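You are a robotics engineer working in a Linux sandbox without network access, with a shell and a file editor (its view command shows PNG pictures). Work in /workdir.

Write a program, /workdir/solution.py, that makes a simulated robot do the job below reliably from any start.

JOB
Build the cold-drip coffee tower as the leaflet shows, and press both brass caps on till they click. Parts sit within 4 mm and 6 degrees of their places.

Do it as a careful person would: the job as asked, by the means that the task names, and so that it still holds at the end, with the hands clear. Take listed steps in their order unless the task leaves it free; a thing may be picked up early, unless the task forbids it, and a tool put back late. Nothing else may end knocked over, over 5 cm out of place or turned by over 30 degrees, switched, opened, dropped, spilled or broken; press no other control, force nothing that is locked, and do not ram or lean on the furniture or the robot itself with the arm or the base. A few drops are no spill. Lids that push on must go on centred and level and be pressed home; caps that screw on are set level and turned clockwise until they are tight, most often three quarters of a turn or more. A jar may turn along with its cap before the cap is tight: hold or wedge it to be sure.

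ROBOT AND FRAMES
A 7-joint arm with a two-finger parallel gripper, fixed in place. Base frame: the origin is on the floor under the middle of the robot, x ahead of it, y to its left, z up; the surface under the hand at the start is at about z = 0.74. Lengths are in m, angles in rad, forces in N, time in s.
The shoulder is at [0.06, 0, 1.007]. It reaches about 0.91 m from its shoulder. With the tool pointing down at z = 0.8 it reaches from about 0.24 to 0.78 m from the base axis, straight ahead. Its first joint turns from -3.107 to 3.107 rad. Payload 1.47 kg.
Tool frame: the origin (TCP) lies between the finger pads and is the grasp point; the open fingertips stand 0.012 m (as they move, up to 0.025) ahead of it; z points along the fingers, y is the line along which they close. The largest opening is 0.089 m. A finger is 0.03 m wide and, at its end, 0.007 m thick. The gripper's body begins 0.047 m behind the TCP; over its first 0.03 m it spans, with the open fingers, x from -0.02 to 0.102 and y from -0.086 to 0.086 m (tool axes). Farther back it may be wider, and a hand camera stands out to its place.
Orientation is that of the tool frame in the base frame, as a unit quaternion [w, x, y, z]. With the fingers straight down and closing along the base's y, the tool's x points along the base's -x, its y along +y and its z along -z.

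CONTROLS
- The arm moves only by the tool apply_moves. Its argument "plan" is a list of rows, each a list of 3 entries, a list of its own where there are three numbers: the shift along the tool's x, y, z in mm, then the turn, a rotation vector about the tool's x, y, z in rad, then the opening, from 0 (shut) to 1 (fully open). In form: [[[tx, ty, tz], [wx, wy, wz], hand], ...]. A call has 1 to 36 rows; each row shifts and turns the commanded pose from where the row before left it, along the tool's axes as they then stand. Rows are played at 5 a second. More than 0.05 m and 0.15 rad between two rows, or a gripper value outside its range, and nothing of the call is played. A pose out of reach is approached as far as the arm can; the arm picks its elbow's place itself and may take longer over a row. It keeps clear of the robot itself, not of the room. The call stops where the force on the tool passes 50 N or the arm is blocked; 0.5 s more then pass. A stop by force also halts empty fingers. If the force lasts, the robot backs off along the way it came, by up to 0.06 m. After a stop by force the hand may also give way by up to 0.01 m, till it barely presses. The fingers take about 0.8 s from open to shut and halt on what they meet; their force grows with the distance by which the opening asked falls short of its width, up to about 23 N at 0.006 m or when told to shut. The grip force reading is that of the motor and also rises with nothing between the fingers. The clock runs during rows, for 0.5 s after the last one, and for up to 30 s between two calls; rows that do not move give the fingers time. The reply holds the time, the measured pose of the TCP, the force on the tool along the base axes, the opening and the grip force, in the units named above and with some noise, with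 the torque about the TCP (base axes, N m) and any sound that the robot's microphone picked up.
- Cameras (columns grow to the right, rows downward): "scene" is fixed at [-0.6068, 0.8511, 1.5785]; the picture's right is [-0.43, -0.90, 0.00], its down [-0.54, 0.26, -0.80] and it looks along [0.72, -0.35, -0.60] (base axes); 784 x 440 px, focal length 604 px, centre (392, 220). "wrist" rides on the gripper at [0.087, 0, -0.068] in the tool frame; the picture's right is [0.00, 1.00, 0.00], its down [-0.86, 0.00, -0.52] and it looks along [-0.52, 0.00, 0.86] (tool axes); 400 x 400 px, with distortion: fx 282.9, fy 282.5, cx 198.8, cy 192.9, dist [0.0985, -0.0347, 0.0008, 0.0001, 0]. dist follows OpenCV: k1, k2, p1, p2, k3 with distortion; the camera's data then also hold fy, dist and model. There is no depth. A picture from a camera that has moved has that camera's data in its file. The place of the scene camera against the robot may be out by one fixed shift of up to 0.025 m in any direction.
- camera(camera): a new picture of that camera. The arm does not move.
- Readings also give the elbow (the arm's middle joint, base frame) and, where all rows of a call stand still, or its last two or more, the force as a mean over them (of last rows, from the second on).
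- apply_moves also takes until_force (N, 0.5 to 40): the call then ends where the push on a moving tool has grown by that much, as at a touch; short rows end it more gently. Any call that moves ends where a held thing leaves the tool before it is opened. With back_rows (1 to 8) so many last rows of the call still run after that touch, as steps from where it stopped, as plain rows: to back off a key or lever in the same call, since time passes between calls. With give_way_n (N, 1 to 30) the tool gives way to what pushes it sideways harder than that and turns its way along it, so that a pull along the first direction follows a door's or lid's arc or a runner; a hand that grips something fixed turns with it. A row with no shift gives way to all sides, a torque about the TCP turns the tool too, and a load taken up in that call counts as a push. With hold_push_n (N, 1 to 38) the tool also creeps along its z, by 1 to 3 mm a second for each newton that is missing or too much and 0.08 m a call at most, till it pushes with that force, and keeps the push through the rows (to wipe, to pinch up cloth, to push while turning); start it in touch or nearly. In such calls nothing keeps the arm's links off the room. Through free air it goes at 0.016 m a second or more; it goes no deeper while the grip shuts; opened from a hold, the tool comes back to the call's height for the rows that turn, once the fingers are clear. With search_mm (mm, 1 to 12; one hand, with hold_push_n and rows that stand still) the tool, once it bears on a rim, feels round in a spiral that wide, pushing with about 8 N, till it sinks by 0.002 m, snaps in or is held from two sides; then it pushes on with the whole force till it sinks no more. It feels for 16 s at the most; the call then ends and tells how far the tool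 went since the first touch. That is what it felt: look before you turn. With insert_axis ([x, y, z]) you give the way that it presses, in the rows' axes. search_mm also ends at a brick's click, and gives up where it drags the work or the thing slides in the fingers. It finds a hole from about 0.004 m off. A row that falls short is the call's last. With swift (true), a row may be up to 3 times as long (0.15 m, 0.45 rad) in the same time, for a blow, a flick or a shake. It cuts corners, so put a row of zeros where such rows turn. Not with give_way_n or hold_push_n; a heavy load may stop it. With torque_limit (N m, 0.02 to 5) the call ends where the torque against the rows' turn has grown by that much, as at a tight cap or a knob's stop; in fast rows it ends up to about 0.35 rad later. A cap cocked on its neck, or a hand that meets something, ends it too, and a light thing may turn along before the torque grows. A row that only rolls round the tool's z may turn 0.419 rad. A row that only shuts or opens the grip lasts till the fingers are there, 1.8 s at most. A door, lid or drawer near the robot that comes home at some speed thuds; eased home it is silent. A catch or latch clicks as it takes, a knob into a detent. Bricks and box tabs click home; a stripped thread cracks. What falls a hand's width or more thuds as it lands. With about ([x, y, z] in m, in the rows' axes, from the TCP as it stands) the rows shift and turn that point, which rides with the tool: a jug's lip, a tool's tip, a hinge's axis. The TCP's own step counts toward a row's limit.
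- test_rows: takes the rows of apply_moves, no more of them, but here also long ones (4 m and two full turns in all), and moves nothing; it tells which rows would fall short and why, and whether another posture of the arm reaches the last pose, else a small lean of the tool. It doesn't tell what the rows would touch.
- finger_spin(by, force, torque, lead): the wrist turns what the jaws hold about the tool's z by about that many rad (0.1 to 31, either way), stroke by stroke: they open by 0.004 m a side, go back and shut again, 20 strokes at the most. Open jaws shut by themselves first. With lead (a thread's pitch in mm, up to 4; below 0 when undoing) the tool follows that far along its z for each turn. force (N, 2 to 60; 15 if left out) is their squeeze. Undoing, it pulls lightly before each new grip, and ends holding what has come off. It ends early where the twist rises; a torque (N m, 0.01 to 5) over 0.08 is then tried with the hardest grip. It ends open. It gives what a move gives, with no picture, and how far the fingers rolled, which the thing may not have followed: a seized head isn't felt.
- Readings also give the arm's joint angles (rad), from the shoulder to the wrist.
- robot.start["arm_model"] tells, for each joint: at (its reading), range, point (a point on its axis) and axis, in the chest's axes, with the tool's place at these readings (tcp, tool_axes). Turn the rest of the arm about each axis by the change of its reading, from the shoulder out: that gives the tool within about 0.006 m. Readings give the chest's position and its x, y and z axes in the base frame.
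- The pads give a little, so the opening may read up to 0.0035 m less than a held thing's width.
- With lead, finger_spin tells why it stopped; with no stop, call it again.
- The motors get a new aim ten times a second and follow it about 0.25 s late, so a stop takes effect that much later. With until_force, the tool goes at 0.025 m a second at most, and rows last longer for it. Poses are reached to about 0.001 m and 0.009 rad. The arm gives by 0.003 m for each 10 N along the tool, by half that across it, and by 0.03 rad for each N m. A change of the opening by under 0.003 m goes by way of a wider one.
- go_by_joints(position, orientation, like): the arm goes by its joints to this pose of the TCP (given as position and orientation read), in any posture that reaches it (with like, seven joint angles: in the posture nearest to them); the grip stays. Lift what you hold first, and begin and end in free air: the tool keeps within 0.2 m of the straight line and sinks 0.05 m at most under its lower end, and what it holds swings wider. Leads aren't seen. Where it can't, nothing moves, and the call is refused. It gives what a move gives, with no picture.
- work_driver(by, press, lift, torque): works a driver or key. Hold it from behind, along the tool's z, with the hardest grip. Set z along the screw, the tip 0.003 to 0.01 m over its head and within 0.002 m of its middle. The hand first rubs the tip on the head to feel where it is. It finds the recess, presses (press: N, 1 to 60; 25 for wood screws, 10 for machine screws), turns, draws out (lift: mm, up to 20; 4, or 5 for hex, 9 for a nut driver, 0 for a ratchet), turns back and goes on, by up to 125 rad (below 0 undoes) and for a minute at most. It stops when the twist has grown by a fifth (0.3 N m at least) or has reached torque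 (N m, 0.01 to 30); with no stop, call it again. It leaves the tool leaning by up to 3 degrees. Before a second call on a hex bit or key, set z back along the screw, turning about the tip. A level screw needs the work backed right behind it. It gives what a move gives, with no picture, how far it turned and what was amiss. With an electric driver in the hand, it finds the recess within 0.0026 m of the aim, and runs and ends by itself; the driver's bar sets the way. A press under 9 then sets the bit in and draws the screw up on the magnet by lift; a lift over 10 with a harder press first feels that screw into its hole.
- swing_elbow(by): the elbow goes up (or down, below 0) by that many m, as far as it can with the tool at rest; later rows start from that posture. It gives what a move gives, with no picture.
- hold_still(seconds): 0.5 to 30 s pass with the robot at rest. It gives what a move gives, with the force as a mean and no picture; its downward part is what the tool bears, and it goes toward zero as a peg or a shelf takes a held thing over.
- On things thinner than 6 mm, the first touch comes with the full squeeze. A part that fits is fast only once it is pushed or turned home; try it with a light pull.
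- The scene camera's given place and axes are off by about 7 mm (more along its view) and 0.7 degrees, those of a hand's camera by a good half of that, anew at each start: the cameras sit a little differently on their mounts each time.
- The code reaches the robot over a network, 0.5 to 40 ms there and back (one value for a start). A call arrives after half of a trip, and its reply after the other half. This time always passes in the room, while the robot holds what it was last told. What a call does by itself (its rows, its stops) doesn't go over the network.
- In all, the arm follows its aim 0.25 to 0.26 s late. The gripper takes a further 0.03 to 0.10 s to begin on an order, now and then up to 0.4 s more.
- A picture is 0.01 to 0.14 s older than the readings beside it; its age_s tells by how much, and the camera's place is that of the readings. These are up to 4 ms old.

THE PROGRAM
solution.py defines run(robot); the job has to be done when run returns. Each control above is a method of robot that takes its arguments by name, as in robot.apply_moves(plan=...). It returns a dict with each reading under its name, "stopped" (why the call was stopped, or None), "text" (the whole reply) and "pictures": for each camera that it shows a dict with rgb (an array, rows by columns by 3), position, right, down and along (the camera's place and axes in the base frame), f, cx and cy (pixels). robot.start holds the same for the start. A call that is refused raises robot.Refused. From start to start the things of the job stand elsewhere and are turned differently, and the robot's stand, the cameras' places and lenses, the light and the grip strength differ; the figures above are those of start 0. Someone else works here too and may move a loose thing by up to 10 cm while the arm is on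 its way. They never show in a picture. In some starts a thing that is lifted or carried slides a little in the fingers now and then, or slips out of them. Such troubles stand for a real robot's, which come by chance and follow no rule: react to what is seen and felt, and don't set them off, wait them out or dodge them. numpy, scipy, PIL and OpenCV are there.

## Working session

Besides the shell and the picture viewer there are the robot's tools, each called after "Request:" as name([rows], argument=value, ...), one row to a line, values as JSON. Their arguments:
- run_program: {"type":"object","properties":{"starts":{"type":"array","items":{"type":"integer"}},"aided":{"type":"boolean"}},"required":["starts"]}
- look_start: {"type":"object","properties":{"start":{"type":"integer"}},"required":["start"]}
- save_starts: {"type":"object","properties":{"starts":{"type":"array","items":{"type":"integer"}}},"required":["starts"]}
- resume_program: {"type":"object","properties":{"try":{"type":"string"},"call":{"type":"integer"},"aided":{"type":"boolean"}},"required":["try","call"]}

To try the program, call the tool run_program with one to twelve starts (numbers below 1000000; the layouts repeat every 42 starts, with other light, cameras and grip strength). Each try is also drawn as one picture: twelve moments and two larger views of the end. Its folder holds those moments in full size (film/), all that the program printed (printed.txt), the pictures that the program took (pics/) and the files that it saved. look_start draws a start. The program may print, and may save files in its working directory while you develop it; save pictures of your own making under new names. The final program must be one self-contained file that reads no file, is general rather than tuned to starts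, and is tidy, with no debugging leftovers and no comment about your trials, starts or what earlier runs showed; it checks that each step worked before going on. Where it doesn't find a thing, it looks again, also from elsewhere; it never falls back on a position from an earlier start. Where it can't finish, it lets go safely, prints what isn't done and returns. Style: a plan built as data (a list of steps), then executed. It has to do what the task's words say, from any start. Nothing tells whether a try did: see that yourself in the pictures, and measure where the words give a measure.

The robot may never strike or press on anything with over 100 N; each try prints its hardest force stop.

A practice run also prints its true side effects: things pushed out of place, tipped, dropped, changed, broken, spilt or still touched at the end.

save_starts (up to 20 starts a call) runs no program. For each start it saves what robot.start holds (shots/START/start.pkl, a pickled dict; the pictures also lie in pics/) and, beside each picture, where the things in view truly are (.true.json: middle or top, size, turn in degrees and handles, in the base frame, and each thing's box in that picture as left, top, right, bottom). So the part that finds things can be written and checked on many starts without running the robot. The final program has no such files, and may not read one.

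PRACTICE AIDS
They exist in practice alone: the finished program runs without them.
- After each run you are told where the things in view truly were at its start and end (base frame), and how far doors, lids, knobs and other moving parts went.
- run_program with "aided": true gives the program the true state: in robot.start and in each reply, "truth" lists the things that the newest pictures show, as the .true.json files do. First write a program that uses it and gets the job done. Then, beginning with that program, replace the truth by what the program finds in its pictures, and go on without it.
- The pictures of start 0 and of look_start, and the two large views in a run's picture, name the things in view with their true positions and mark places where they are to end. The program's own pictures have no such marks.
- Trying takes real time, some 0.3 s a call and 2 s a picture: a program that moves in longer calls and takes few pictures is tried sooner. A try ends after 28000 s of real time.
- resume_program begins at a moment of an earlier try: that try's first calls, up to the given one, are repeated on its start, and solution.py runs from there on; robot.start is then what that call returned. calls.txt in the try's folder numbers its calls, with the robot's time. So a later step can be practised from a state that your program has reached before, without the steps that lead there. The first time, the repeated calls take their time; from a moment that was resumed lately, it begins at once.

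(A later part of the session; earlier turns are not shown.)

```bash
cd /workdir; wc -l src/*.py; cat mk.sh; cat src/a_data.py src/b_vision.py
```

```text
  363 src/a_data.py
  462 src/b_vision.py
  300 src/c_room.py
   78 src/d_arm.py
  259 src/e_bench.py
  466 src/f_build.py
 1928 total
#!/bin/bash
# mk.sh [final]
cd /workdir; cat src/*.py > solution.py; [ "$1" = final ] || cat dev/wrap.py >> solution.py; python -c "import ast;ast.parse(open('solution.py').read())" && wc -l solution.py
"""Builds the cold-drip coffee tower in the order of its leaflet.

Things are found by fitting their outlines to the wrist camera's pictures; the
same fit calibrates that camera. Each part is looked at before it is gripped,
in the hand before it is seated, and on the tower after it is let go.
"""
import copy
import itertools
from collections import Counter
from dataclasses import dataclass, replace
from functools import cache, cached_property, partial
from operator import attrgetter, itemgetter
from typing import NamedTuple

import cv2
import numpy as np
from scipy.spatial import ConvexHull
from scipy.spatial.transform import Rotation

MM = 0.001
UP = np.array([0.0, 0.0, 1.0])
DOWN = np.diag([1.0, -1.0, -1.0])
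TABLE = 0.7414
PIN = 66 * MM
UPRIGHT = 0.88  # cosine of the largest tilt at which a part still counts as upright
COST, SCORE = itemgetter(0), attrgetter("score")


# ---------------------------------------------------------------- the plan

class Step(NamedTuple):
    action: str    # "fit" a loose part, or "press" a fitted one home
    part: str
    side: int      # 0 on the tower's axis, -1 or 1 on one of its two pins
    on: str        # the part that centres it
    height: float  # of the part's foot over the base's foot, mm
    travel: float  # from the first possible touch down to the seat, mm


PLAN = [
    Step("fit", "beaker", 0, "base", 18, 6),
    Step("fit", "dark post", 1, "base", 24, 22),
    Step("fit", "dark post", -1, "base", 24, 22),
    Step("fit", "dark shelf", 0, "dark post", 112, 32),
    Step("fit", "grounds cup", 0, "dark shelf", 106, 18),
    Step("fit", "mesh filter", 0, "grounds cup", 129, 31),
    Step("fit", "drip ring", 0, "grounds cup", 154, 6),
    Step("fit", "pale post", 1, "dark post", 124, 20),
    Step("fit", "pale post", -1, "dark post", 124, 20),
    Step("fit", "pale shelf", 0, "pale post", 204, 22),
    Step("fit", "brass cap", 1, "pale post", 216, 10),
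    Step("press", "brass cap", 1, "pale post", 216, 10),
    Step("fit", "brass cap", -1, "pale post", 216, 10),
    Step("press", "brass cap", -1, "pale post", 216, 10),
    Step("fit", "dripper", 0, "pale shelf", 196, 20),
    Step("fit", "water flask", 0, "dripper", 220, 12),
    Step("fit", "flask lid", 0, "water flask", 288, 6),
]


class Trouble(Exception):
    """Something did not work; the message says what."""


# ---------------------------------------------------------------- geometry

def turn(x=0.0, y=0.0, z=0.0):
    """The rotation matrix of a rotation vector."""
    return cv2.Rodrigues(np.array([x, y, z], float))[0]


def rotvec(matrix):
    return Rotation.from_matrix(matrix).as_rotvec()


def wrap(angle):
    return (angle + np.pi) % (2 * np.pi) - np.pi


def length(vectors):
    return np.sqrt(np.einsum("...i,...i", vectors, vectors))


def unit(vectors):
    return vectors / (length(vectors)[..., None] + 1e-12)


def circle(radius, height, count):
    angles = np.arange(count) * 2 * np.pi / count
    return np.c_[radius * np.cos(angles), radius * np.sin(angles), np.full(count, height)]


def disc(centre, radius, step):
    """A level grid of points around centre."""
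    ticks = np.arange(-round(radius / step), round(radius / step) + 1) * step
    x, y = np.meshgrid(ticks, ticks)
    inside = np.hypot(x, y) <= radius + step / 2
    return centre + np.c_[x[inside], y[inside], np.zeros(inside.sum())]


class Pose(NamedTuple):
    p: np.ndarray
    R: np.ndarray

    def __matmul__(self, other):
        return Pose(self.p + self.R @ other.p, self.R @ other.R)

    def inverse(self):
        return Pose(-self.p @ self.R, self.R.T)

    def outward(self, points):
        return np.asarray(points) @ self.R.T + self.p

    def inward(self, points):
        return (points - self.p) @ self.R

    def shifted(self, by):
        return Pose(self.p + by, self.R)

    def raised(self, by):
        return self.shifted(UP * by)

    @property
    def yaw(self):
        return np.arctan2(self.R[1, 0], self.R[0, 0])

    @property
    def tilt(self):
        return np.arccos(np.clip(self.R[2, 2], -1, 1))


# ---------------------------------------------------------------- the kit

class Hold(NamedTuple):
    """Where the pads go on an upright part, in mm."""
    width: float
    tip: float    # height of the fingertips
    floor: float  # no corner of a finger may go lower
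    top: float    # where the gripped face ends

    @property
    def slide(self):
        """How far the part can slide down before it leaves the pads, in m."""
        return (self.top - self.tip + 3) * MM


class Swatch(NamedTuple):
    """A circle around a part's axis, in mm, that shows one of its colours."""
    radius: float
    height: float
    tint: tuple         # against the mat's: log red/green, blue/green, green
    matt: bool = False  # as bright from every side


@dataclass(eq=False)
class Shape:
    """A thing's form in mm, with the origin under the middle of its foot."""
    drums: tuple = ()   # upright cylinders: x, radius, low, high
    rims: tuple = ()    # round edges that show: x, radius, height
    boxes: tuple = ()   # y, half length, half width, height
    lines: tuple = ()   # other straight edges that show: start, end
    bore: float = 0     # inner radius of a see-through vessel
    socket: float = 0   # radius of the hole in its underside
    rest: float = 0     # how high over the table it is kept
    count: int = 1
    hold: Hold = None
    swatches: tuple = ()
    spacing: float = 2.5  # of the outline's points along the rims

    @property
    def is_round(self):
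        return not self.boxes and not self.lines

    @property
    def is_flat(self):
        return self.height < 1.4 * self.radius

    @cached_property
    def height(self):
        return MM * max([drum[3] for drum in self.drums] + [box[3] for box in self.boxes] + [0])

    @cached_property
    def radius(self):
        return MM * max([drum[1] for drum in self.drums] + [box[2] for box in self.boxes] + [0])

    @cached_property
    def outline(self):
        """Rows of point, tangent and bulge; a drum's side lies by its bulge off the axis."""
        rows = []

        def add_line(start, end, bulge=0.0, gap=2.5):
            start, span = np.array(start, float), np.subtract(end, start)
            count = max(1, int(length(span) / gap))
            rows.extend([*(start + span * (i + 0.5) / count) * MM, *unit(span), bulge * MM] for i in range(count))

        for x, radius, height in self.rims:
            for point in circle(radius, height, int(6.25 * max(8, radius) / self.spacing)):
                rows.append([*(point + [x, 0, 0]) * MM, -point[1] / radius, point[0] / radius, 0, 0])
        for (x, radius, low, high), side in itertools.product(self.drums, (-1, 1)):
            if high - low > 8:
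                add_line([x, 0, low + 2], [x, 0, high - 2], side * radius)
        for y, dx, dy, height in self.boxes:
            corners = [[a * dx, y + b * dy, height] for a, b in ((1, 1), (-1, 1), (-1, -1), (1, -1))]
            for i in range(4):
                add_line(corners[i - 1], corners[i])
        for start, end in self.lines:
            add_line(start, end, gap=12)
        return np.array(rows)

    @cached_property
    def hull(self):
        """Points all over its outside."""
        points = [circle(radius, height, 12) + [x, 0, 0] for x, radius, low, high in self.drums
                  for height in np.linspace(low, high, 2 + int((high - low) / 40))]
        for y, dx, dy, height in self.boxes:
            points.append(list(itertools.product(np.linspace(-dx, dx, 11), (y - dy, y, y + dy), (0, height))))
        return np.vstack(points) * MM

    @cached_property
    def toppled(self):
        """As it looks when it is not upright: its outside alone."""
        if not self.is_round:
            return self
        rims = {height: (0, radius - 0.3, height) for _, radius, *ends in sorted(self.drums) for height in ends}
        socket = [(0, self.socket, 0)] if self.socket else []
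        body = self.swatches[0]._replace(height=self.height / 2 / MM, matt=False)
        return replace(self, rims=(*rims.values(), *socket), bore=0, swatches=(body, *self.swatches[1:]),
                       spacing=min(4, self.height / 8 / MM))

    @cached_property
    def attitudes(self):
        """The ways in which a round part can lie: its tilt, and the height of its middle."""
        profile = np.array([(side * radius, height) for _, radius, *ends in self.drums
                            for height in ends for side in (-1, 1)]) * MM - [0, self.height / 2]
        hull = ConvexHull(profile)
        return sorted((np.arctan2(abs(out), -up), -offset)
                      for (out, up, offset), face in zip(hull.equations, profile[hull.simplices])
                      if out > -1e-9 and np.clip(0, *np.sort(face @ [-up, out])) ** 2 < (0.1 * self.height) ** 2)

    def outline_from(self, eyes):
        """The rows of the outline that show from any of these places."""
        hidden = np.all([self.hides(self.outline[:, :3], eye) for eye in eyes], 0)
        return self.outline[~hidden | (self.outline[:, 6] != 0) | bool(self.bore)]

    def hides(self, points, eye):
        """Which points (in this shape's frame) lie behind it as seen from the eye."""
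        start = points / MM
        ray = eye / MM - start
        ray[np.abs(ray) < 1e-9] = 1e-9
        skin = 0.3

        def slab(axis, low, high):
            ends = (np.array([[low + skin], [high - skin]]) - start[:, axis]) / ray[:, axis]
            return np.clip(np.sort(ends, axis=0), 0, 1)

        hidden = np.zeros(len(points), bool)
        for x, radius, low, high in self.drums:
            enter, leave = slab(2, low, high)
            off, way = start[:, :2] - [x, 0], ray[:, :2]
            nearest = np.clip(-(off * way).sum(1) / (way * way).sum(1), enter, leave)
            hidden |= (enter < leave) & (length(off + nearest[:, None] * way) < radius - skin)
        for y, dx, dy, height in self.boxes:
            slabs = np.array([slab(0, -dx, dx), slab(1, y - dy, y + dy), slab(2, 0, height)])
            hidden |= slabs[:, 0].max(0) < slabs[:, 1].min(0)
        return hidden


def post_shape(radius, body, total, tint):
    return Shape(drums=((0, radius, 0, body), (0, 5, body, total)), socket=6,
                 rims=((0, 10.8, body), (0, radius, 0.6), (0, 3.3, total)), spacing=1.5,
                 rest=8, count=2, hold=Hold(22, body - 26, 0, body),
                 swatches=(Swatch(3, body - 25, tint, True), Swatch(2, total - 10, (0.17, -0.7, -0.3))))


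def shelf_shape(hole, tint):
    return Shape(boxes=((0, 82, 28, 12),), rims=((0, hole, 12), (-66, 6, 12), (66, 6, 12)), rest=12,
                 hold=Hold(56, 2, 1.5, 12), swatches=(Swatch((hole + 28) / 2, 12, tint, True),))


LEAFLET_SLOPE = np.radians(60)


def leaflet_shape():
    def spot(x, y):
        return x, y * np.cos(LEAFLET_SLOPE), 4 + y * np.sin(LEAFLET_SLOPE)

    return Shape(lines=(*((spot(-200, y), spot(200, y)) for y in (0, 8, 94, 182, 270, 300)),
                        *((spot(x, 8), spot(x, 270)) for x in (-210, -201, -121, -40.5, 40.5, 121, 201, 210))))


SHAPES = {
    "base": Shape(boxes=((0, 95, 55, 24),), drums=((-66, 5, 24, 46), (66, 5, 24, 46)),
                  rims=((0, 29.25, 24),)),
    "rack": Shape(boxes=((-45, 80, 5, 12), (45, 80, 5, 12), (0, 5, 40, 10))),
    "peg board": Shape(boxes=((0, 95, 24, 8),), drums=tuple((x, 4, 8, 22) for x in (-75, -25, 25, 75))),
    "leaflet": leaflet_shape(),
    "beaker": Shape(drums=((0, 28, 0, 78),), rims=((0, 28, 78), (0, 25.4, 78.3), (0, 26.2, 0)), bore=25.5,
                    hold=Hold(56, 54, 0, 78), swatches=(Swatch(12, 30, (-0.1, 0.12, -0.15)),)),
    "dark post": post_shape(10.8, 88, 120, tint=(0.2, -0.12, -1.0)),
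    "pale post": post_shape(11, 80, 102, tint=(0.15, -0.19, -0.42)),
    "dark shelf": shelf_shape(21, tint=(0.18, -0.04, -0.6)),
    "pale shelf": shelf_shape(14, tint=(0.1, -0.15, 0.0)),
    "grounds cup": Shape(drums=((0, 28, 18, 54), (0, 20, 0, 18)), bore=25.5,
                         rims=((0, 28, 54), (0, 25.4, 54.2), (0, 25.2, 23.5), (0, 20, 18), (0, 3, 23)),
                         hold=Hold(56, 30, 21, 54), swatches=(Swatch(14, 28, (0.19, -0.27, -0.42)),)),
    "mesh filter": Shape(drums=((0, 23.4, 0, 2.6), (0, 3, 2.6, 19), (0, 6.5, 19, 30)),
                         rims=((0, 23.4, 3), (0, 6.4, 19)),
                         hold=Hold(13, 19, 4, 29), swatches=(Swatch(16, 2, (-0.06, 0.14, -0.17)),)),
    "drip ring": Shape(drums=((0, 28, 6, 16), (0, 24, 0, 6)), socket=18,
                       rims=((0, 27.8, 16), (0, 18, 16.3), (0, 28, 6)),
                       hold=Hold(56, 7.5, 6.5, 16), swatches=(Swatch(23, 16, (-0.06, 0.14, -0.95)),)),
    "brass cap": Shape(drums=((0, 11, 0, 12.6), (0, 7, 12.6, 17)), rims=((0, 11, 0.4), (0, 11, 12.6), (0, 7, 17)),
                       socket=6, count=2,
                       hold=Hold(22, 3.5, 2.5, 12.6), swatches=(Swatch(5, 8, (0.19, -0.87, -0.25)),)),
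    "dripper": Shape(drums=((0, 20.8, 20, 36), (0, 12.3, 0, 20)),
                     rims=((0, 20.7, 36), (0, 17.7, 36.2), (0, 20.8, 20)),
                     hold=Hold(41.5, 23, 22, 36), swatches=(Swatch(12, 28, (0.19, -0.9, -0.3)),)),
    "water flask": Shape(drums=((0, 29, 14, 74), (0, 16, 0, 14)), bore=26.5,
                         rims=((0, 29, 74), (0, 26.5, 74.2), (0, 26.3, 19.3), (0, 16, 14), (0, 3, 19)),
                         hold=Hold(58, 50, 15, 74), swatches=(Swatch(12, 35, (-0.09, 0.1, -0.15)),)),
    "flask lid": Shape(drums=((0, 29, 6, 12), (0, 9, 12, 28), (0, 25, 0, 6)),
                       rims=((0, 29, 12.2), (0, 28.9, 6.6), (0, 9, 26.2), (0, 9, 13.4), (0, 7, 28)),
                       hold=Hold(18, 16, 15, 26), swatches=(Swatch(20, 12, (0.155, -0.01, -0.6)),)),
}
PARTS = [name for name, shape in SHAPES.items() if shape.hold]


@dataclass(eq=False)
class Thing:
    name: str
    pose: Pose
    score: float = 0.0

    @property
    def is_upright(self):
        return self.pose.R[2, 2] > UPRIGHT

    @property
    def shape(self):
        return SHAPES[self.name] if self.is_upright else SHAPES[self.name].toppled

    @property
    def middle(self):
        return self.pose.outward(UP * self.shape.height / 2)

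    @property
    def upended(self):
        """The pose, end for end, that looks most like a round part's own."""
        _, _, low, high = self.shape.drums[0]
        stands = abs(self.pose.R[2, 2]) > UPRIGHT
        return self.pose @ Pose(UP * (self.shape.height if stands else (low + high) * MM), DOWN)

    @property
    def top(self):
        """The point of a round part's outside that lies over its middle."""
< truncated lines 367-555 >
...hange[:3] + rotation @ (pose.p - pivot), rotation @ pose.R)


def fit(views, group, slack, others=(), reaches=(4, 3, 2, 1.5), axes=np.eye(3), pivot=None):
    """Moves the group of things as one body onto the edges; slack is the likely error (mm, degrees)."""
    stiffness = 1 / np.maximum(np.r_[np.multiply(slack[:3], MM), np.radians(slack[3:])], 1e-6) ** 2
    pivot = group[0].middle if pivot is None else pivot
    total = np.zeros(6)
    for reach in reaches:
        pairs = [edge_equations(match_edges(view, thing, others, reach), pivot, axes, reach)
                 for view in views for thing in group]
        rows, gaps = (np.concatenate(column) for column in zip(*pairs))
        change = np.linalg.solve(rows.T @ rows + np.diag(stiffness), rows.T @ gaps - stiffness * total)
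        total += change
        for thing in group:
            thing.pose = nudged(thing.pose, change, pivot, axes)


def calibrate(views, things, reaches, zoom_slack=1e-5):
    """Fits the camera's mount together with the things' places; the first thing lies flat on the table."""
    mount = views[0].mount
    slack = np.r_[zoom_slack, np.tile([0.005] * 3 + [0.02] * 3, 1 + len(things))]
    slack[9:12] = 1e-6
    things[0].pose = Pose(np.r_[things[0].pose.p[:2], TABLE], turn(z=things[0].pose.yaw))
    for reach in reaches:
        normal, right = np.diag(slack ** -2.0), np.zeros(len(slack))
        for view, (i, thing) in itertools.product(views, enumerate(things)):
            edges = match_edges(view, thing, things, reach)
            own, gaps = edge_equations(edges, thing.middle, np.eye(3), reach)
            depths = view.camera.inward(edges.points[~np.isnan(edges.gaps)])[:, 2]
            rows = np.c_[-depths * (own[:, :3] @ view.camera.R[:, 2]),
                         -edge_equations(edges, view.camera.p, view.tool.R, reach)[0], own]
            index = np.r_[0:7, 6 * i + 7:6 * i + 13]
            normal[np.ix_(index, index)] += rows.T @ rows
            right[index] += rows.T @ gaps
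        zoom, *changes = np.linalg.solve(normal, right)
        changes = np.reshape(changes, (-1, 6))
        mount.zoom *= 1 + zoom
        mount.pose = nudged(mount.pose, changes[0], mount.pose.p, np.eye(3))
        for thing, change in zip(things, changes[1:]):
            thing.pose = nudged(thing.pose, change, thing.middle, np.eye(3))
        for view in views:
            view.aim()


def agreement(views, outline, places, rotations):
    """How well the outline runs along edges, for each place and each rotation."""
    total = np.zeros((2, len(places), len(rotations)))
    batch = max(1, min(30000, 100000 // (len(rotations) * len(outline))))
    for view in views:
        to_camera = np.swapaxes(rotations, 1, 2) @ view.camera.R
        points, tangents = (np.moveaxis(part @ to_camera, -1, 0).astype(np.float32)
                            for part in (outline[:, :3], outline[:, 3:6]))
        bulge = outline[:, 6].astype(np.float32)
        origins = view.camera.inward(places).astype(np.float32)
        near = np.flatnonzero(np.abs(origins[:, :2]).max(1) < 0.7 * origins[:, 2] + np.abs(points).max())
        for first in range(0, len(near), batch):
            chunk = near[first:first + batch]
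            x, y, z = origins[chunk].T[..., None, None] + points[:, None]
            z = np.maximum(z, 0.02)
            x, y = x / z, y / z
            dx, dy = tangents[0] - x * tangents[2], tangents[1] - y * tangents[2]
            squared = dx * dx + dy * dy + 1e-6
            aside = bulge / z * np.sqrt(squared + (x * dy - y * dx) ** 2) / squared
            pixels = view.distort(x - dy * aside, y + dx * aside)
            field = sample(view.field, pixels.reshape(len(chunk), -1, 2)).reshape(*x.shape, 3)
            along = (field[..., 0] * (dx * dx - dy * dy) + field[..., 1] * 2 * dx * dy) / squared
            total[:, chunk] += along.sum(-1), field[..., 2].sum(-1)
    return total[0] / (total[1] + 0.7 * len(outline))


def thinned(rows, count):
    return rows[np.linspace(0, len(rows) - 1, min(count, len(rows))).astype(int)]


def best_poses(views, outline, places, rotations, count=1, apart=0.012):
    """The poses, no two at the same place, where the outline agrees best with the edges."""
    rotations = np.array(rotations)
    scores = np.hstack([agreement(views, outline, places, rotations[first:first + 100])
                        for first in range(0, len(rotations), 100)])
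    best, poses = scores.max(1), []
    while len(poses) < count and best.max() > -1:
        i = best.argmax()
        poses.append(Pose(places[i], rotations[scores[i].argmax()]))
        best[length(places[:, :2] - places[i, :2]) < apart] = -1
    return poses


def log_tint(views, points, others=()):
    """The median colour at the points as log red/green, blue/green and green; None if out of sight."""
    colours = np.vstack([sample(view.image, view.project(points)[None])[0][unhidden(view, points, others)]
                         for view in views])
    if not len(colours):
        return None
    red, green, blue = np.log(colours + 4).T
    return np.median([red - green, blue - green, green], axis=1)


def rate(views, thing, mat_tint, others=()):
    """Scores a thing by its outline; lower if little of it is in sight, and the more its colour is off."""
    thing.score, in_sight = outline_match(views, [thing], others)
    if mat_tint is None:
        return thing
    thing.score *= min(1, in_sight / 1.3)
    for swatch in thing.shape.swatches:
        points = thing.pose.outward(circle(swatch.radius, swatch.height, 12) * MM)
        tint = log_tint(views, points, [other for other in others if other is not thing])
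        if tint is not None:
            spread = [0.08, 0.12, 0.18 if swatch.matt else 0.5] + np.abs(swatch.tint) * [0.3, 0.4, 0.15]
            off = np.abs(tint - mat_tint - swatch.tint) / spread
            thing.score /= 1 + max(0.0, off.max() - 1) ** 2
    return thing


def spins(step, span=2 * np.pi):
    return [turn(z=angle) for angle in np.arange(0, span - 1e-6, step)]


def rest_slack(thing):
    """How far a thing's pose on the table may differ from a rough guess."""
    if thing.name == "base":
        return 10, 10, 2, 0, 0, 5
    return (5, 5, 1, 1, 1, 0) if thing.shape.is_round else (5, 5, 4, 5, 5, 5)


def levelled(thing):
    """A thing's pose; made exact if it is round and stands on either end, on the table or on its peg."""
    shape, axis = thing.shape, thing.pose.R[:, 2]
    lowest = thing.middle[2] - shape.height / 2
    for level in (TABLE, TABLE + shape.rest * MM):
        if shape.is_round and abs(axis[2]) > 0.993 and abs(lowest - level) < 4 * MM:
            middle = thing.middle + UP * (np.clip(lowest, level - MM, level) - lowest)
            return thing_about(thing.name, Pose(middle, turn(*-tipping(axis * np.sign(axis[2]))) @ thing.pose.R)).pose
    return thing.pose


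def plate_poses(views, shape, centre, radius):
    """Likely poses of a plate: first where its middle hole may be, then how it may lie around that."""
    outline = thinned(shape.outline, 60)
    hole = thinned(shape.outline[length(shape.outline[:, :2]) < 0.9 * shape.radius], 20)
    rests, tilts = [(0, [np.eye(3)])], [np.eye(3)]
    if shape.rest:
        rests += [(6, tilts[:]), (12, tilts[:]), (8, [turn(*0.28 * axis) for axis in circle(1, 0, 6)])]
        tilts += [turn(x=a) for a in (-0.32, -0.2, 0.2, 0.32)] + [turn(y=a) for a in (-0.14, -0.08, 0.08, 0.14)]
    middle = UP * shape.height
    hole, outline = (rows - np.r_[middle, 0, 0, 0, 0] for rows in (hole, outline))
    places = [pose.p for rest, rotations in rests
              for pose in best_poses(views, hole, disc(centre + middle + UP * rest * MM, radius, 3 * MM), rotations, 30)]
    poses = []
    rotations = [spin @ tilt for spin in spins(np.radians(3), np.pi) for tilt in tilts]
    for rough in best_poses(views, outline, np.array(places), rotations, 4):
        nearby = rough.p + np.array(list(itertools.product((-2, 0, 2), repeat=3))) * MM
        rotations = [turn(z=rough.yaw + angle) @ tilt for angle in np.radians(np.arange(-4, 5)) for tilt in tilts]
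        pose = best_poses(views, outline, nearby, rotations)[0]
        poses.append(pose.shifted(-pose.R @ middle))
    return poses


def find_upright(views, name, centre, radius, mat_tint, others=()):
    """Likely places of an upright thing around centre, which lies on the table; best first."""
    shape = SHAPES[name]
    if shape.is_round:
        places = disc(centre + UP * shape.rest * MM, radius, 3 * MM)
        poses = best_poses(views, thinned(shape.outline_from([UP * 0.4]), 36), places, [np.eye(3)], 8)
    else:
        poses = plate_poses(views, shape, centre, radius)
    things = [Thing(name, pose) for pose in poses]
    for thing in things:
        fit(views, [thing], rest_slack(thing), reaches=(3, 2, 1.5) if shape.is_round else (5, 4, 3, 2, 1.5))
        rate(views, thing, mat_tint, others)
    return sorted(things, key=SCORE, reverse=True)


def centred_outline(shape, eyes, count):
    """Some rows of the outline, as seen from the eyes, with the origin in the shape's middle."""
    return thinned(shape.outline_from(eyes), count) - np.r_[UP * shape.height / 2, 0, 0, 0, 0]


def thing_about(name, middle):
    """The thing whose middle has this pose."""
    return Thing(name, middle.shifted(-middle.R[:, 2] * SHAPES[name].height / 2))


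def lying(tilt, step):
    """The rotations, a step apart, of a round part that lies at this tilt."""
    return [spin @ turn(y=tilt) for spin in spins(step if np.sin(tilt) > 0.1 else 2 * np.pi)]


def fallen_poses(views, clues, shape, tilt, places):
    """Rough poses of the middle of a round part that lies at this tilt: flat on the places, and propped up."""
    step = min(0.2, 0.008 / shape.height)
    eyes = [UP * shape.height / 2 + 0.4 * turn(y=tilt + off)[2] for off in (-0.3, 0.3)]
    outline, rotations = centred_outline(shape, eyes, 50), lying(tilt, step)
    flat, propped = [], []
    for clue in clues:
        for rough in best_poses([clue], outline, places, rotations, 3):
            ray = clue.camera.p - rough.p
            leant = [turn(z=a * step / 2) @ rough.R @ turn(y=b * step) for b in (0, -1, 1, -2, 2, -3, 3)
                     for a in range(-2, 3)]
            for found, rises, turns in ((flat, [0], leant[:5] + rotations), (propped, range(0, 19, 3), leant)):
                nearby = np.vstack([disc(rough.p + ray * rise * MM / ray[2], 2 * MM, 2 * MM) for rise in rises])
                pose = best_poses(views, outline, nearby, turns)[0]
                found.append((-agreement(views, outline, pose.p[None], pose.R[None]).item(), pose))
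    return [[pose for _, pose in sorted(found, key=COST)[:3]] for found in (flat, propped)]


def find_fallen(views, clues, name, centre, radius, mat_tint, others):
    """Likely poses of a round part that lies, leans or stands on the level of centre, and around it."""
    shape, things = SHAPES[name].toppled, []
    flat, propped = (5, 5, 0.1, 0.1, 0.1, 10), (5, 5, 0.5, 5, 5, 10)

    def consider(middle, slack):
        thing = thing_about(name, middle)
        fit(views, [thing], slack, others)
        things.append(rate(views, thing, mat_tint, others))

    leans = [(tilt, np.cos(tilt) * shape.height / 2 + np.sin(tilt) * shape.radius)
             for tilt in (0.4, 0.8, 1.2) if shape.height > 4 * shape.radius]
    for tilt, height in shape.attitudes + leans:
        places = disc(centre + UP * height, radius, np.clip(radius / 20, 2 * MM, 4 * MM))
        for poses, slack in zip(fallen_poses(views, clues, shape, tilt, places), (flat, propped)):
            for pose, flip in itertools.product(poses, (np.eye(3), DOWN)):
                axes = pose.R @ flip
                eyes = [thing_about(name, Pose(pose.p, axes)).pose.inward(view.camera.p) for view in views]
                along = pose.p + np.outer(np.arange(-0.5, 0.5, 0.02) * shape.height, axes[:, 2])
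                consider(best_poses(views, centred_outline(shape, eyes, 150), along, [axes])[0], slack)
    spot = np.r_[max(things, key=SCORE).middle[:2], centre[2]]
    for tilt, height in shape.attitudes:
        for axes in lying(tilt, 0.4):
            consider(Pose(spot + UP * height, axes), flat)
    return things


def find_nearby(views, thing, shifts, turns, others, slack=(1, 1, 1, 2, 2, 2)):
    """The thing at the best of the given shifts and turns from where it was taken to be."""
    outline = centred_outline(thing.shape, [thing.pose.inward(view.camera.p) for view in views], 80)
    poses = best_poses(views, outline, thing.middle + shifts, [rotation @ thing.pose.R for rotation in turns], 3, 0.003)
    things = [thing_about(thing.name, pose) for pose in poses]
    others = [other for other in others if other is not thing]
    for option in things:
        fit(views, [option], slack, others, (3, 2, 1.5))
        rate(views, option, None, others)
    return max(things, key=SCORE)


def find_stand(views, name, parts, others):
    """The best place, near the parts that are kept on it, of a stand."""
    views = [view.without(others) for view in views]
    places = np.vstack([disc(np.r_[part.pose.p[:2], TABLE], 0.07, 4 * MM) for part in parts])
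    poses = best_poses(views, thinned(SHAPES[name].outline, 50), places, spins(np.radians(4), np.pi), 4)
    things = [Thing(name, pose) for pose in poses]
    for thing in things:
        fit(views, [thing], (10, 10, 0, 0, 0, 5), others, (4, 3, 2))
        rate(views, thing, None, others)
    return max(things, key=SCORE)


def find_leaflet(views, base, heading):
    """The leaflet behind the base: its level lines give yaw and distance, the others its side."""
    outline = SHAPES["leaflet"].outline
    level = outline[(outline[:, 3] > 0.9) & (np.abs(outline[:, 0]) < 0.12)]
    things = []
    for yaw in heading - np.pi / 2 + np.radians(np.arange(-50, 50)):
        axes = turn(z=yaw)
        pose = best_poses(views, level, base.p + np.outer(np.arange(0.04, 0.45, 0.002), axes[:, 1]), [axes])[0]
        places = pose.p + np.outer(np.arange(-0.3, 0.3, 0.003), axes[:, 0])
        scores = agreement(views, outline[::3], places, axes[None])[:, 0]
        things.append(Thing("leaflet", Pose(places[scores.argmax()], axes), scores.max()))
    leaflet = max(things, key=SCORE)
    fit(views, [leaflet], (10, 10, 0, 0, 0, 3))
    return rate(views, leaflet, None)


def overlap(one, other):
    """Whether one thing claims the other's spot, rather than lying beside it or on it."""
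    lowest = other.pose.inward(one.pose.outward(one.shape.hull))[:, 2].min()
    if one.shape.is_round and any(lowest > (height - 8) * MM for *_, height in other.shape.boxes):
        return False
    ones, others = (thing.pose.outward(np.outer([0.25, 0.5, 0.75], UP * thing.shape.height)) for thing in (one, other))
    return length((ones[:, None] - others)[..., :2]).min() < 0.75 * (one.shape.radius + other.shape.radius)
```

```bash
cd /workdir; tail -n 8 src/a_data.py; sed -n 1,195p src/b_vision.py
```

```text
        tilt, shape = self.pose.tilt, self.shape
        return self.middle + UP / max(2 * abs(np.cos(tilt)) / shape.height, np.sin(tilt) / shape.radius)

    def outline_in(self, frame):
        pose, rows = frame.inverse() @ self.pose, self.shape.outline
        return np.c_[pose.outward(rows[:, :3]), rows[:, 3:6] @ pose.R.T, rows[:, 6]]


# ---------------------------------------------------------------- seeing

OPEN = 0.089
FOUND = 0.38  # share of an outline that must meet edges for the thing to count as seen
GONE = 0.2    # with less than this share it is not there


def tip_depth(opening):
    """How far the fingertips stand ahead of the TCP; they swing on 55 mm links."""
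    return np.sqrt(0.055 ** 2 - (opening / 2 - 0.009) ** 2) - 0.030


class Mount:
    """The wrist camera's pose in the tool frame, and its true focal length over the given one."""

    def __init__(self):
        axes = np.array([[0, 1, 0], [-0.856, 0, -0.517], [-0.517, 0, 0.856]])
        self.pose = Pose(np.array([0.0866, 0, -0.0682]), unit(axes).T)
        self.zoom = 1.0


class View:
    """A wrist picture, with the tool's pose and opening when it was taken."""

    def __init__(self, picture, tool, opening, mount):
        self.tool, self.opening, self.mount = tool, opening, mount
        self.given_focal = picture["f"], picture.get("fy", picture["f"])
        self.centre = float(picture["cx"]), float(picture["cy"])
        self.dist = [float(k) for k in picture.get("dist", [0] * 5)]
        self.image = cv2.GaussianBlur(picture["rgb"].astype(np.float32), (0, 0), 0.6)
        self.image *= 160 / max(np.percentile(self.image, 85), 40)
        self.aim()

    @cached_property
    def vivid(self):
        """The picture with stronger colours, for things that lie in their own shadow."""
        cast = unit(np.median(self.image, (0, 1)))
        return 3.5 * self.image - 2.5 * (self.image @ cast)[..., None] * cast

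    def aim(self):
        """Places the camera by its mount and maps the edges that the fingers leave free."""
        self.camera = self.tool @ self.mount.pose
        self.focal = [float(focal * self.mount.zoom) for focal in self.given_focal]
        dx, dy = (cv2.Sobel(self.image, -1, *order, scale=1 / 8) for order in ((1, 0), (0, 1)))
        xx, xy, yy = (cv2.GaussianBlur(square.sum(2), (0, 0), 0.7) for square in (dx * dx, dx * dy, dy * dy))
        strength = xx + yy + 20
        self.field = np.dstack([(yy - xx) / strength, -2 * xy / strength, np.ones_like(xx)])
        self.free = np.pad(np.ones_like(xx[3:-3, 3:-3], np.uint8), 3)
        section = ((0, 0), (0.008, 0), (0, 0.06), (0.03, 0.06))
        finger = np.array([[x, self.opening / 2 + out, tip_depth(self.opening) - back]
                           for x in (-0.016, 0.016) for out, back in section])
        self.blank(self.tool.outward(finger * [1, side, 1]) for side in (-1, 1))

    def distort(self, x, y):
        k1, k2, p1, p2, k3 = self.dist
        r2 = np.minimum(x * x + y * y, 1.5)
        gain = 1 + r2 * (k1 + r2 * (k2 + r2 * k3)) + 2 * (p1 * y + p2 * x)
        return np.stack([(x * gain + p2 * r2) * self.focal[0] + self.centre[0],
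                         (y * gain + p1 * r2) * self.focal[1] + self.centre[1]], -1)

    def project(self, points):
        local = self.camera.inward(points)
        flat = np.clip(local[..., :2] / np.maximum(local[..., 2:], 1e-3), -5, 5)
        return self.distort(flat[..., 0], flat[..., 1])

    def shows(self, points):
        return sample(self.free, self.project(points)[None], cv2.INTER_NEAREST)[0] > 0

    def blank(self, solids):
        """Leaves out the parts of the picture that convex solids cover; each is given by points."""
        free = np.ones_like(self.free)
        for points in solids:
            if (self.camera.inward(points)[:, 2] > 0).all():
                cv2.fillConvexPoly(free, cv2.convexHull(self.project(points).round().astype(np.int32)), 0)
        self.keep(cv2.erode(free, np.ones((5, 5))))

    def keep(self, mask):
        self.free = self.free & mask
        self.field = self.field * self.free[..., None]

    def without(self, things):
        view = copy.copy(self)
        view.blank(thing.pose.outward(thing.shape.hull) for thing in things if thing.shape.height)
        return view

    def since(self, earlier):
        """This view without what an earlier one from the same place shows too."""
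        pixels = np.dstack(np.indices(self.free.shape)[::-1])
        rays = np.dstack([(pixels - self.centre) / self.focal, np.ones(self.free.shape)]) @ self.camera.R.T
        points = self.camera.p + rays * (TABLE - self.camera.p[2]) / np.minimum(rays[..., 2:], -0.1)
        old_pixels = np.clip(pixels + earlier.project(points) - self.project(points), 0, pixels[-1, -1])
        new, old = (np.log(cv2.GaussianBlur(image, (0, 0), 1.5) + 20)
                    for image in (self.image, sample(earlier.image, old_pixels)))
        old += np.median(new - old, (0, 1))
        change = np.maximum(new - cv2.dilate(old, np.ones((5, 5))), cv2.erode(old, np.ones((5, 5))) - new)
        changed = cv2.erode(np.uint8(change.max(2) > 0.035) & self.free, np.ones((3, 3)))
        view = copy.copy(self)
        view.keep(cv2.dilate(changed, np.ones((21, 21))))
        return view


def sample(image, pixels, how=cv2.INTER_LINEAR):
    return cv2.remap(image, np.asarray(pixels, np.float32), None, how)


def unhidden(view, points, others):
    seen = view.shows(points)
    for other in others:
        if seen.any() and not other.shape.bore:
            seen &= ~other.shape.hides(other.pose.inward(points), other.pose.inward(view.camera.p))
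    return seen


class Edges(NamedTuple):
    points: np.ndarray  # the outline's points in sight
    slopes: np.ndarray  # how many pixels each moves across the outline per metre of shift
    gaps: np.ndarray    # pixels from each to the picture's edge; nan where there is none


def match_edges(view, thing, others, reach):
    """Looks for the picture's edge within reach pixels of each outline point; close up, 0.6 mm count as a pixel."""
    shape, pose, eye = thing.shape, thing.pose, view.camera.p
    points, tangents = pose.outward(shape.outline[:, :3]), shape.outline[:, 3:6] @ pose.R.T
    points = points + shape.outline[:, 6:] * grazing(tangents, eye - points, shape.outline[:, 6:])
    seen = unhidden(view, points, [other for other in others if other is not thing])
    if not shape.bore:
        seen &= ~shape.hides(pose.inward(points), pose.inward(eye))
    seen &= length(np.cross(tangents, unit(eye - points))) > 0.15
    if not seen.any():
        return Edges(np.zeros((0, 3)), np.zeros((0, 3)), np.zeros(0))
    points, tangents = points[seen], tangents[seen]
    pixels = view.project(points)
    rates = (view.project(points[:, None] + 1e-5 * np.eye(3)) - pixels[:, None]) / 1e-5
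    along = unit(np.einsum("ni,nij->nj", tangents, rates))
    across = along[:, ::-1] * [-1, 1]
    slopes = np.einsum("nij,nj->ni", rates, across)
    scale = np.maximum(1, 0.6 * MM * length(slopes))[:, None]
    offsets = np.arange(-reach - 1, reach + 1.1, 0.5)
    line = pixels[:, None] + (across * scale)[:, None] * offsets[:, None]
    image = view.image if thing.is_upright else view.vivid
    before, on, after = (sample(image, line + k * along[:, None], cv2.INTER_CUBIC) for k in (-1, 0, 1))
    profile = (before + on + after) / 3
    contrast = length(profile[:, 2:] - profile[:, :-2])
    left, peak, right = contrast[:, :-2], contrast[:, 1:-1], contrast[:, 2:]
    askew = length(after - before)[:, 2:-2] / 2
    offsets = offsets[2:-2]
    is_edge = (peak >= left) & (peak > right) & (peak > 3.5) & (askew < 0.5 * peak)
    merit = is_edge * np.sqrt(peak) * np.exp(-0.5 * (offsets / (0.6 * reach)) ** 2)
    best = np.arange(len(points)), merit.argmax(1)
    bend = np.minimum(left[best] - 2 * peak[best] + right[best], -1e-6)
    gaps = offsets[best[1]] + 0.25 * (left[best] - right[best]) / bend
    return Edges(points, slopes / scale, np.where(is_edge[best], gaps, np.nan))


def grazing(axes, to_eye, bulge):
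    """From a drum's axis toward the line where the sight grazes it, per unit of bulge."""
    aside = np.cross(axes, to_eye)
    near = np.clip(bulge / (length(aside)[:, None] + 1e-9), -1, 1)
    return unit(aside) * np.sqrt(1 - near ** 2) + np.cross(unit(aside), axes) * near


def outline_match(views, group, others=()):
    """The share of the group's outline in sight that lies on edges, and how much is in sight."""
    edges = [match_edges(view, thing, others, 1.5) for view in views for thing in group]
    hits = sum((np.abs(e.gaps) < 0.7).sum() for e in edges)
    seen = sum(len(e.gaps) for e in edges)
    return hits / (seen + 8), seen / len(group[0].shape.outline)


def edge_equations(edges, pivot, axes, reach):
    """Weighted rows (shift, turn about the pivot, both along axes) and gaps for least squares."""
    met = ~np.isnan(edges.gaps)
    slopes, gaps = edges.slopes[met], edges.gaps[met]
    weights = 1 / np.sqrt(1 + (gaps / (0.3 * reach)) ** 2)
    rows = np.c_[slopes @ axes, np.cross(edges.points[met] - pivot, slopes) @ axes]
    return rows * weights[:, None], gaps * weights


def nudged(pose, change, pivot, axes):
    rotation = turn(*axes @ change[3:])
    return Pose(pivot + axes @ change[:3] + rotation @ (pose.p - pivot), rotation @ pose.R)


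def fit(views, group, slack, others=(), reaches=(4, 3, 2, 1.5), axes=np.eye(3), pivot=None):
    """Moves the group of things as one body onto the edges; slack is the likely error (mm, degrees)."""
    stiffness = 1 / np.maximum(np.r_[np.multiply(slack[:3], MM), np.radians(slack[3:])], 1e-6) ** 2
    pivot = group[0].middle if pivot is None else pivot
    total = np.zeros(6)
    for reach in reaches:
        pairs = [edge_equations(match_edges(view, thing, others, reach), pivot, axes, reach)
                 for view in views for thing in group]
        rows, gaps = (np.concatenate(column) for column in zip(*pairs))
        change = np.linalg.solve(rows.T @ rows + np.diag(stiffness), rows.T @ gaps - stiffness * total)
        total += change
        for thing in group:
```

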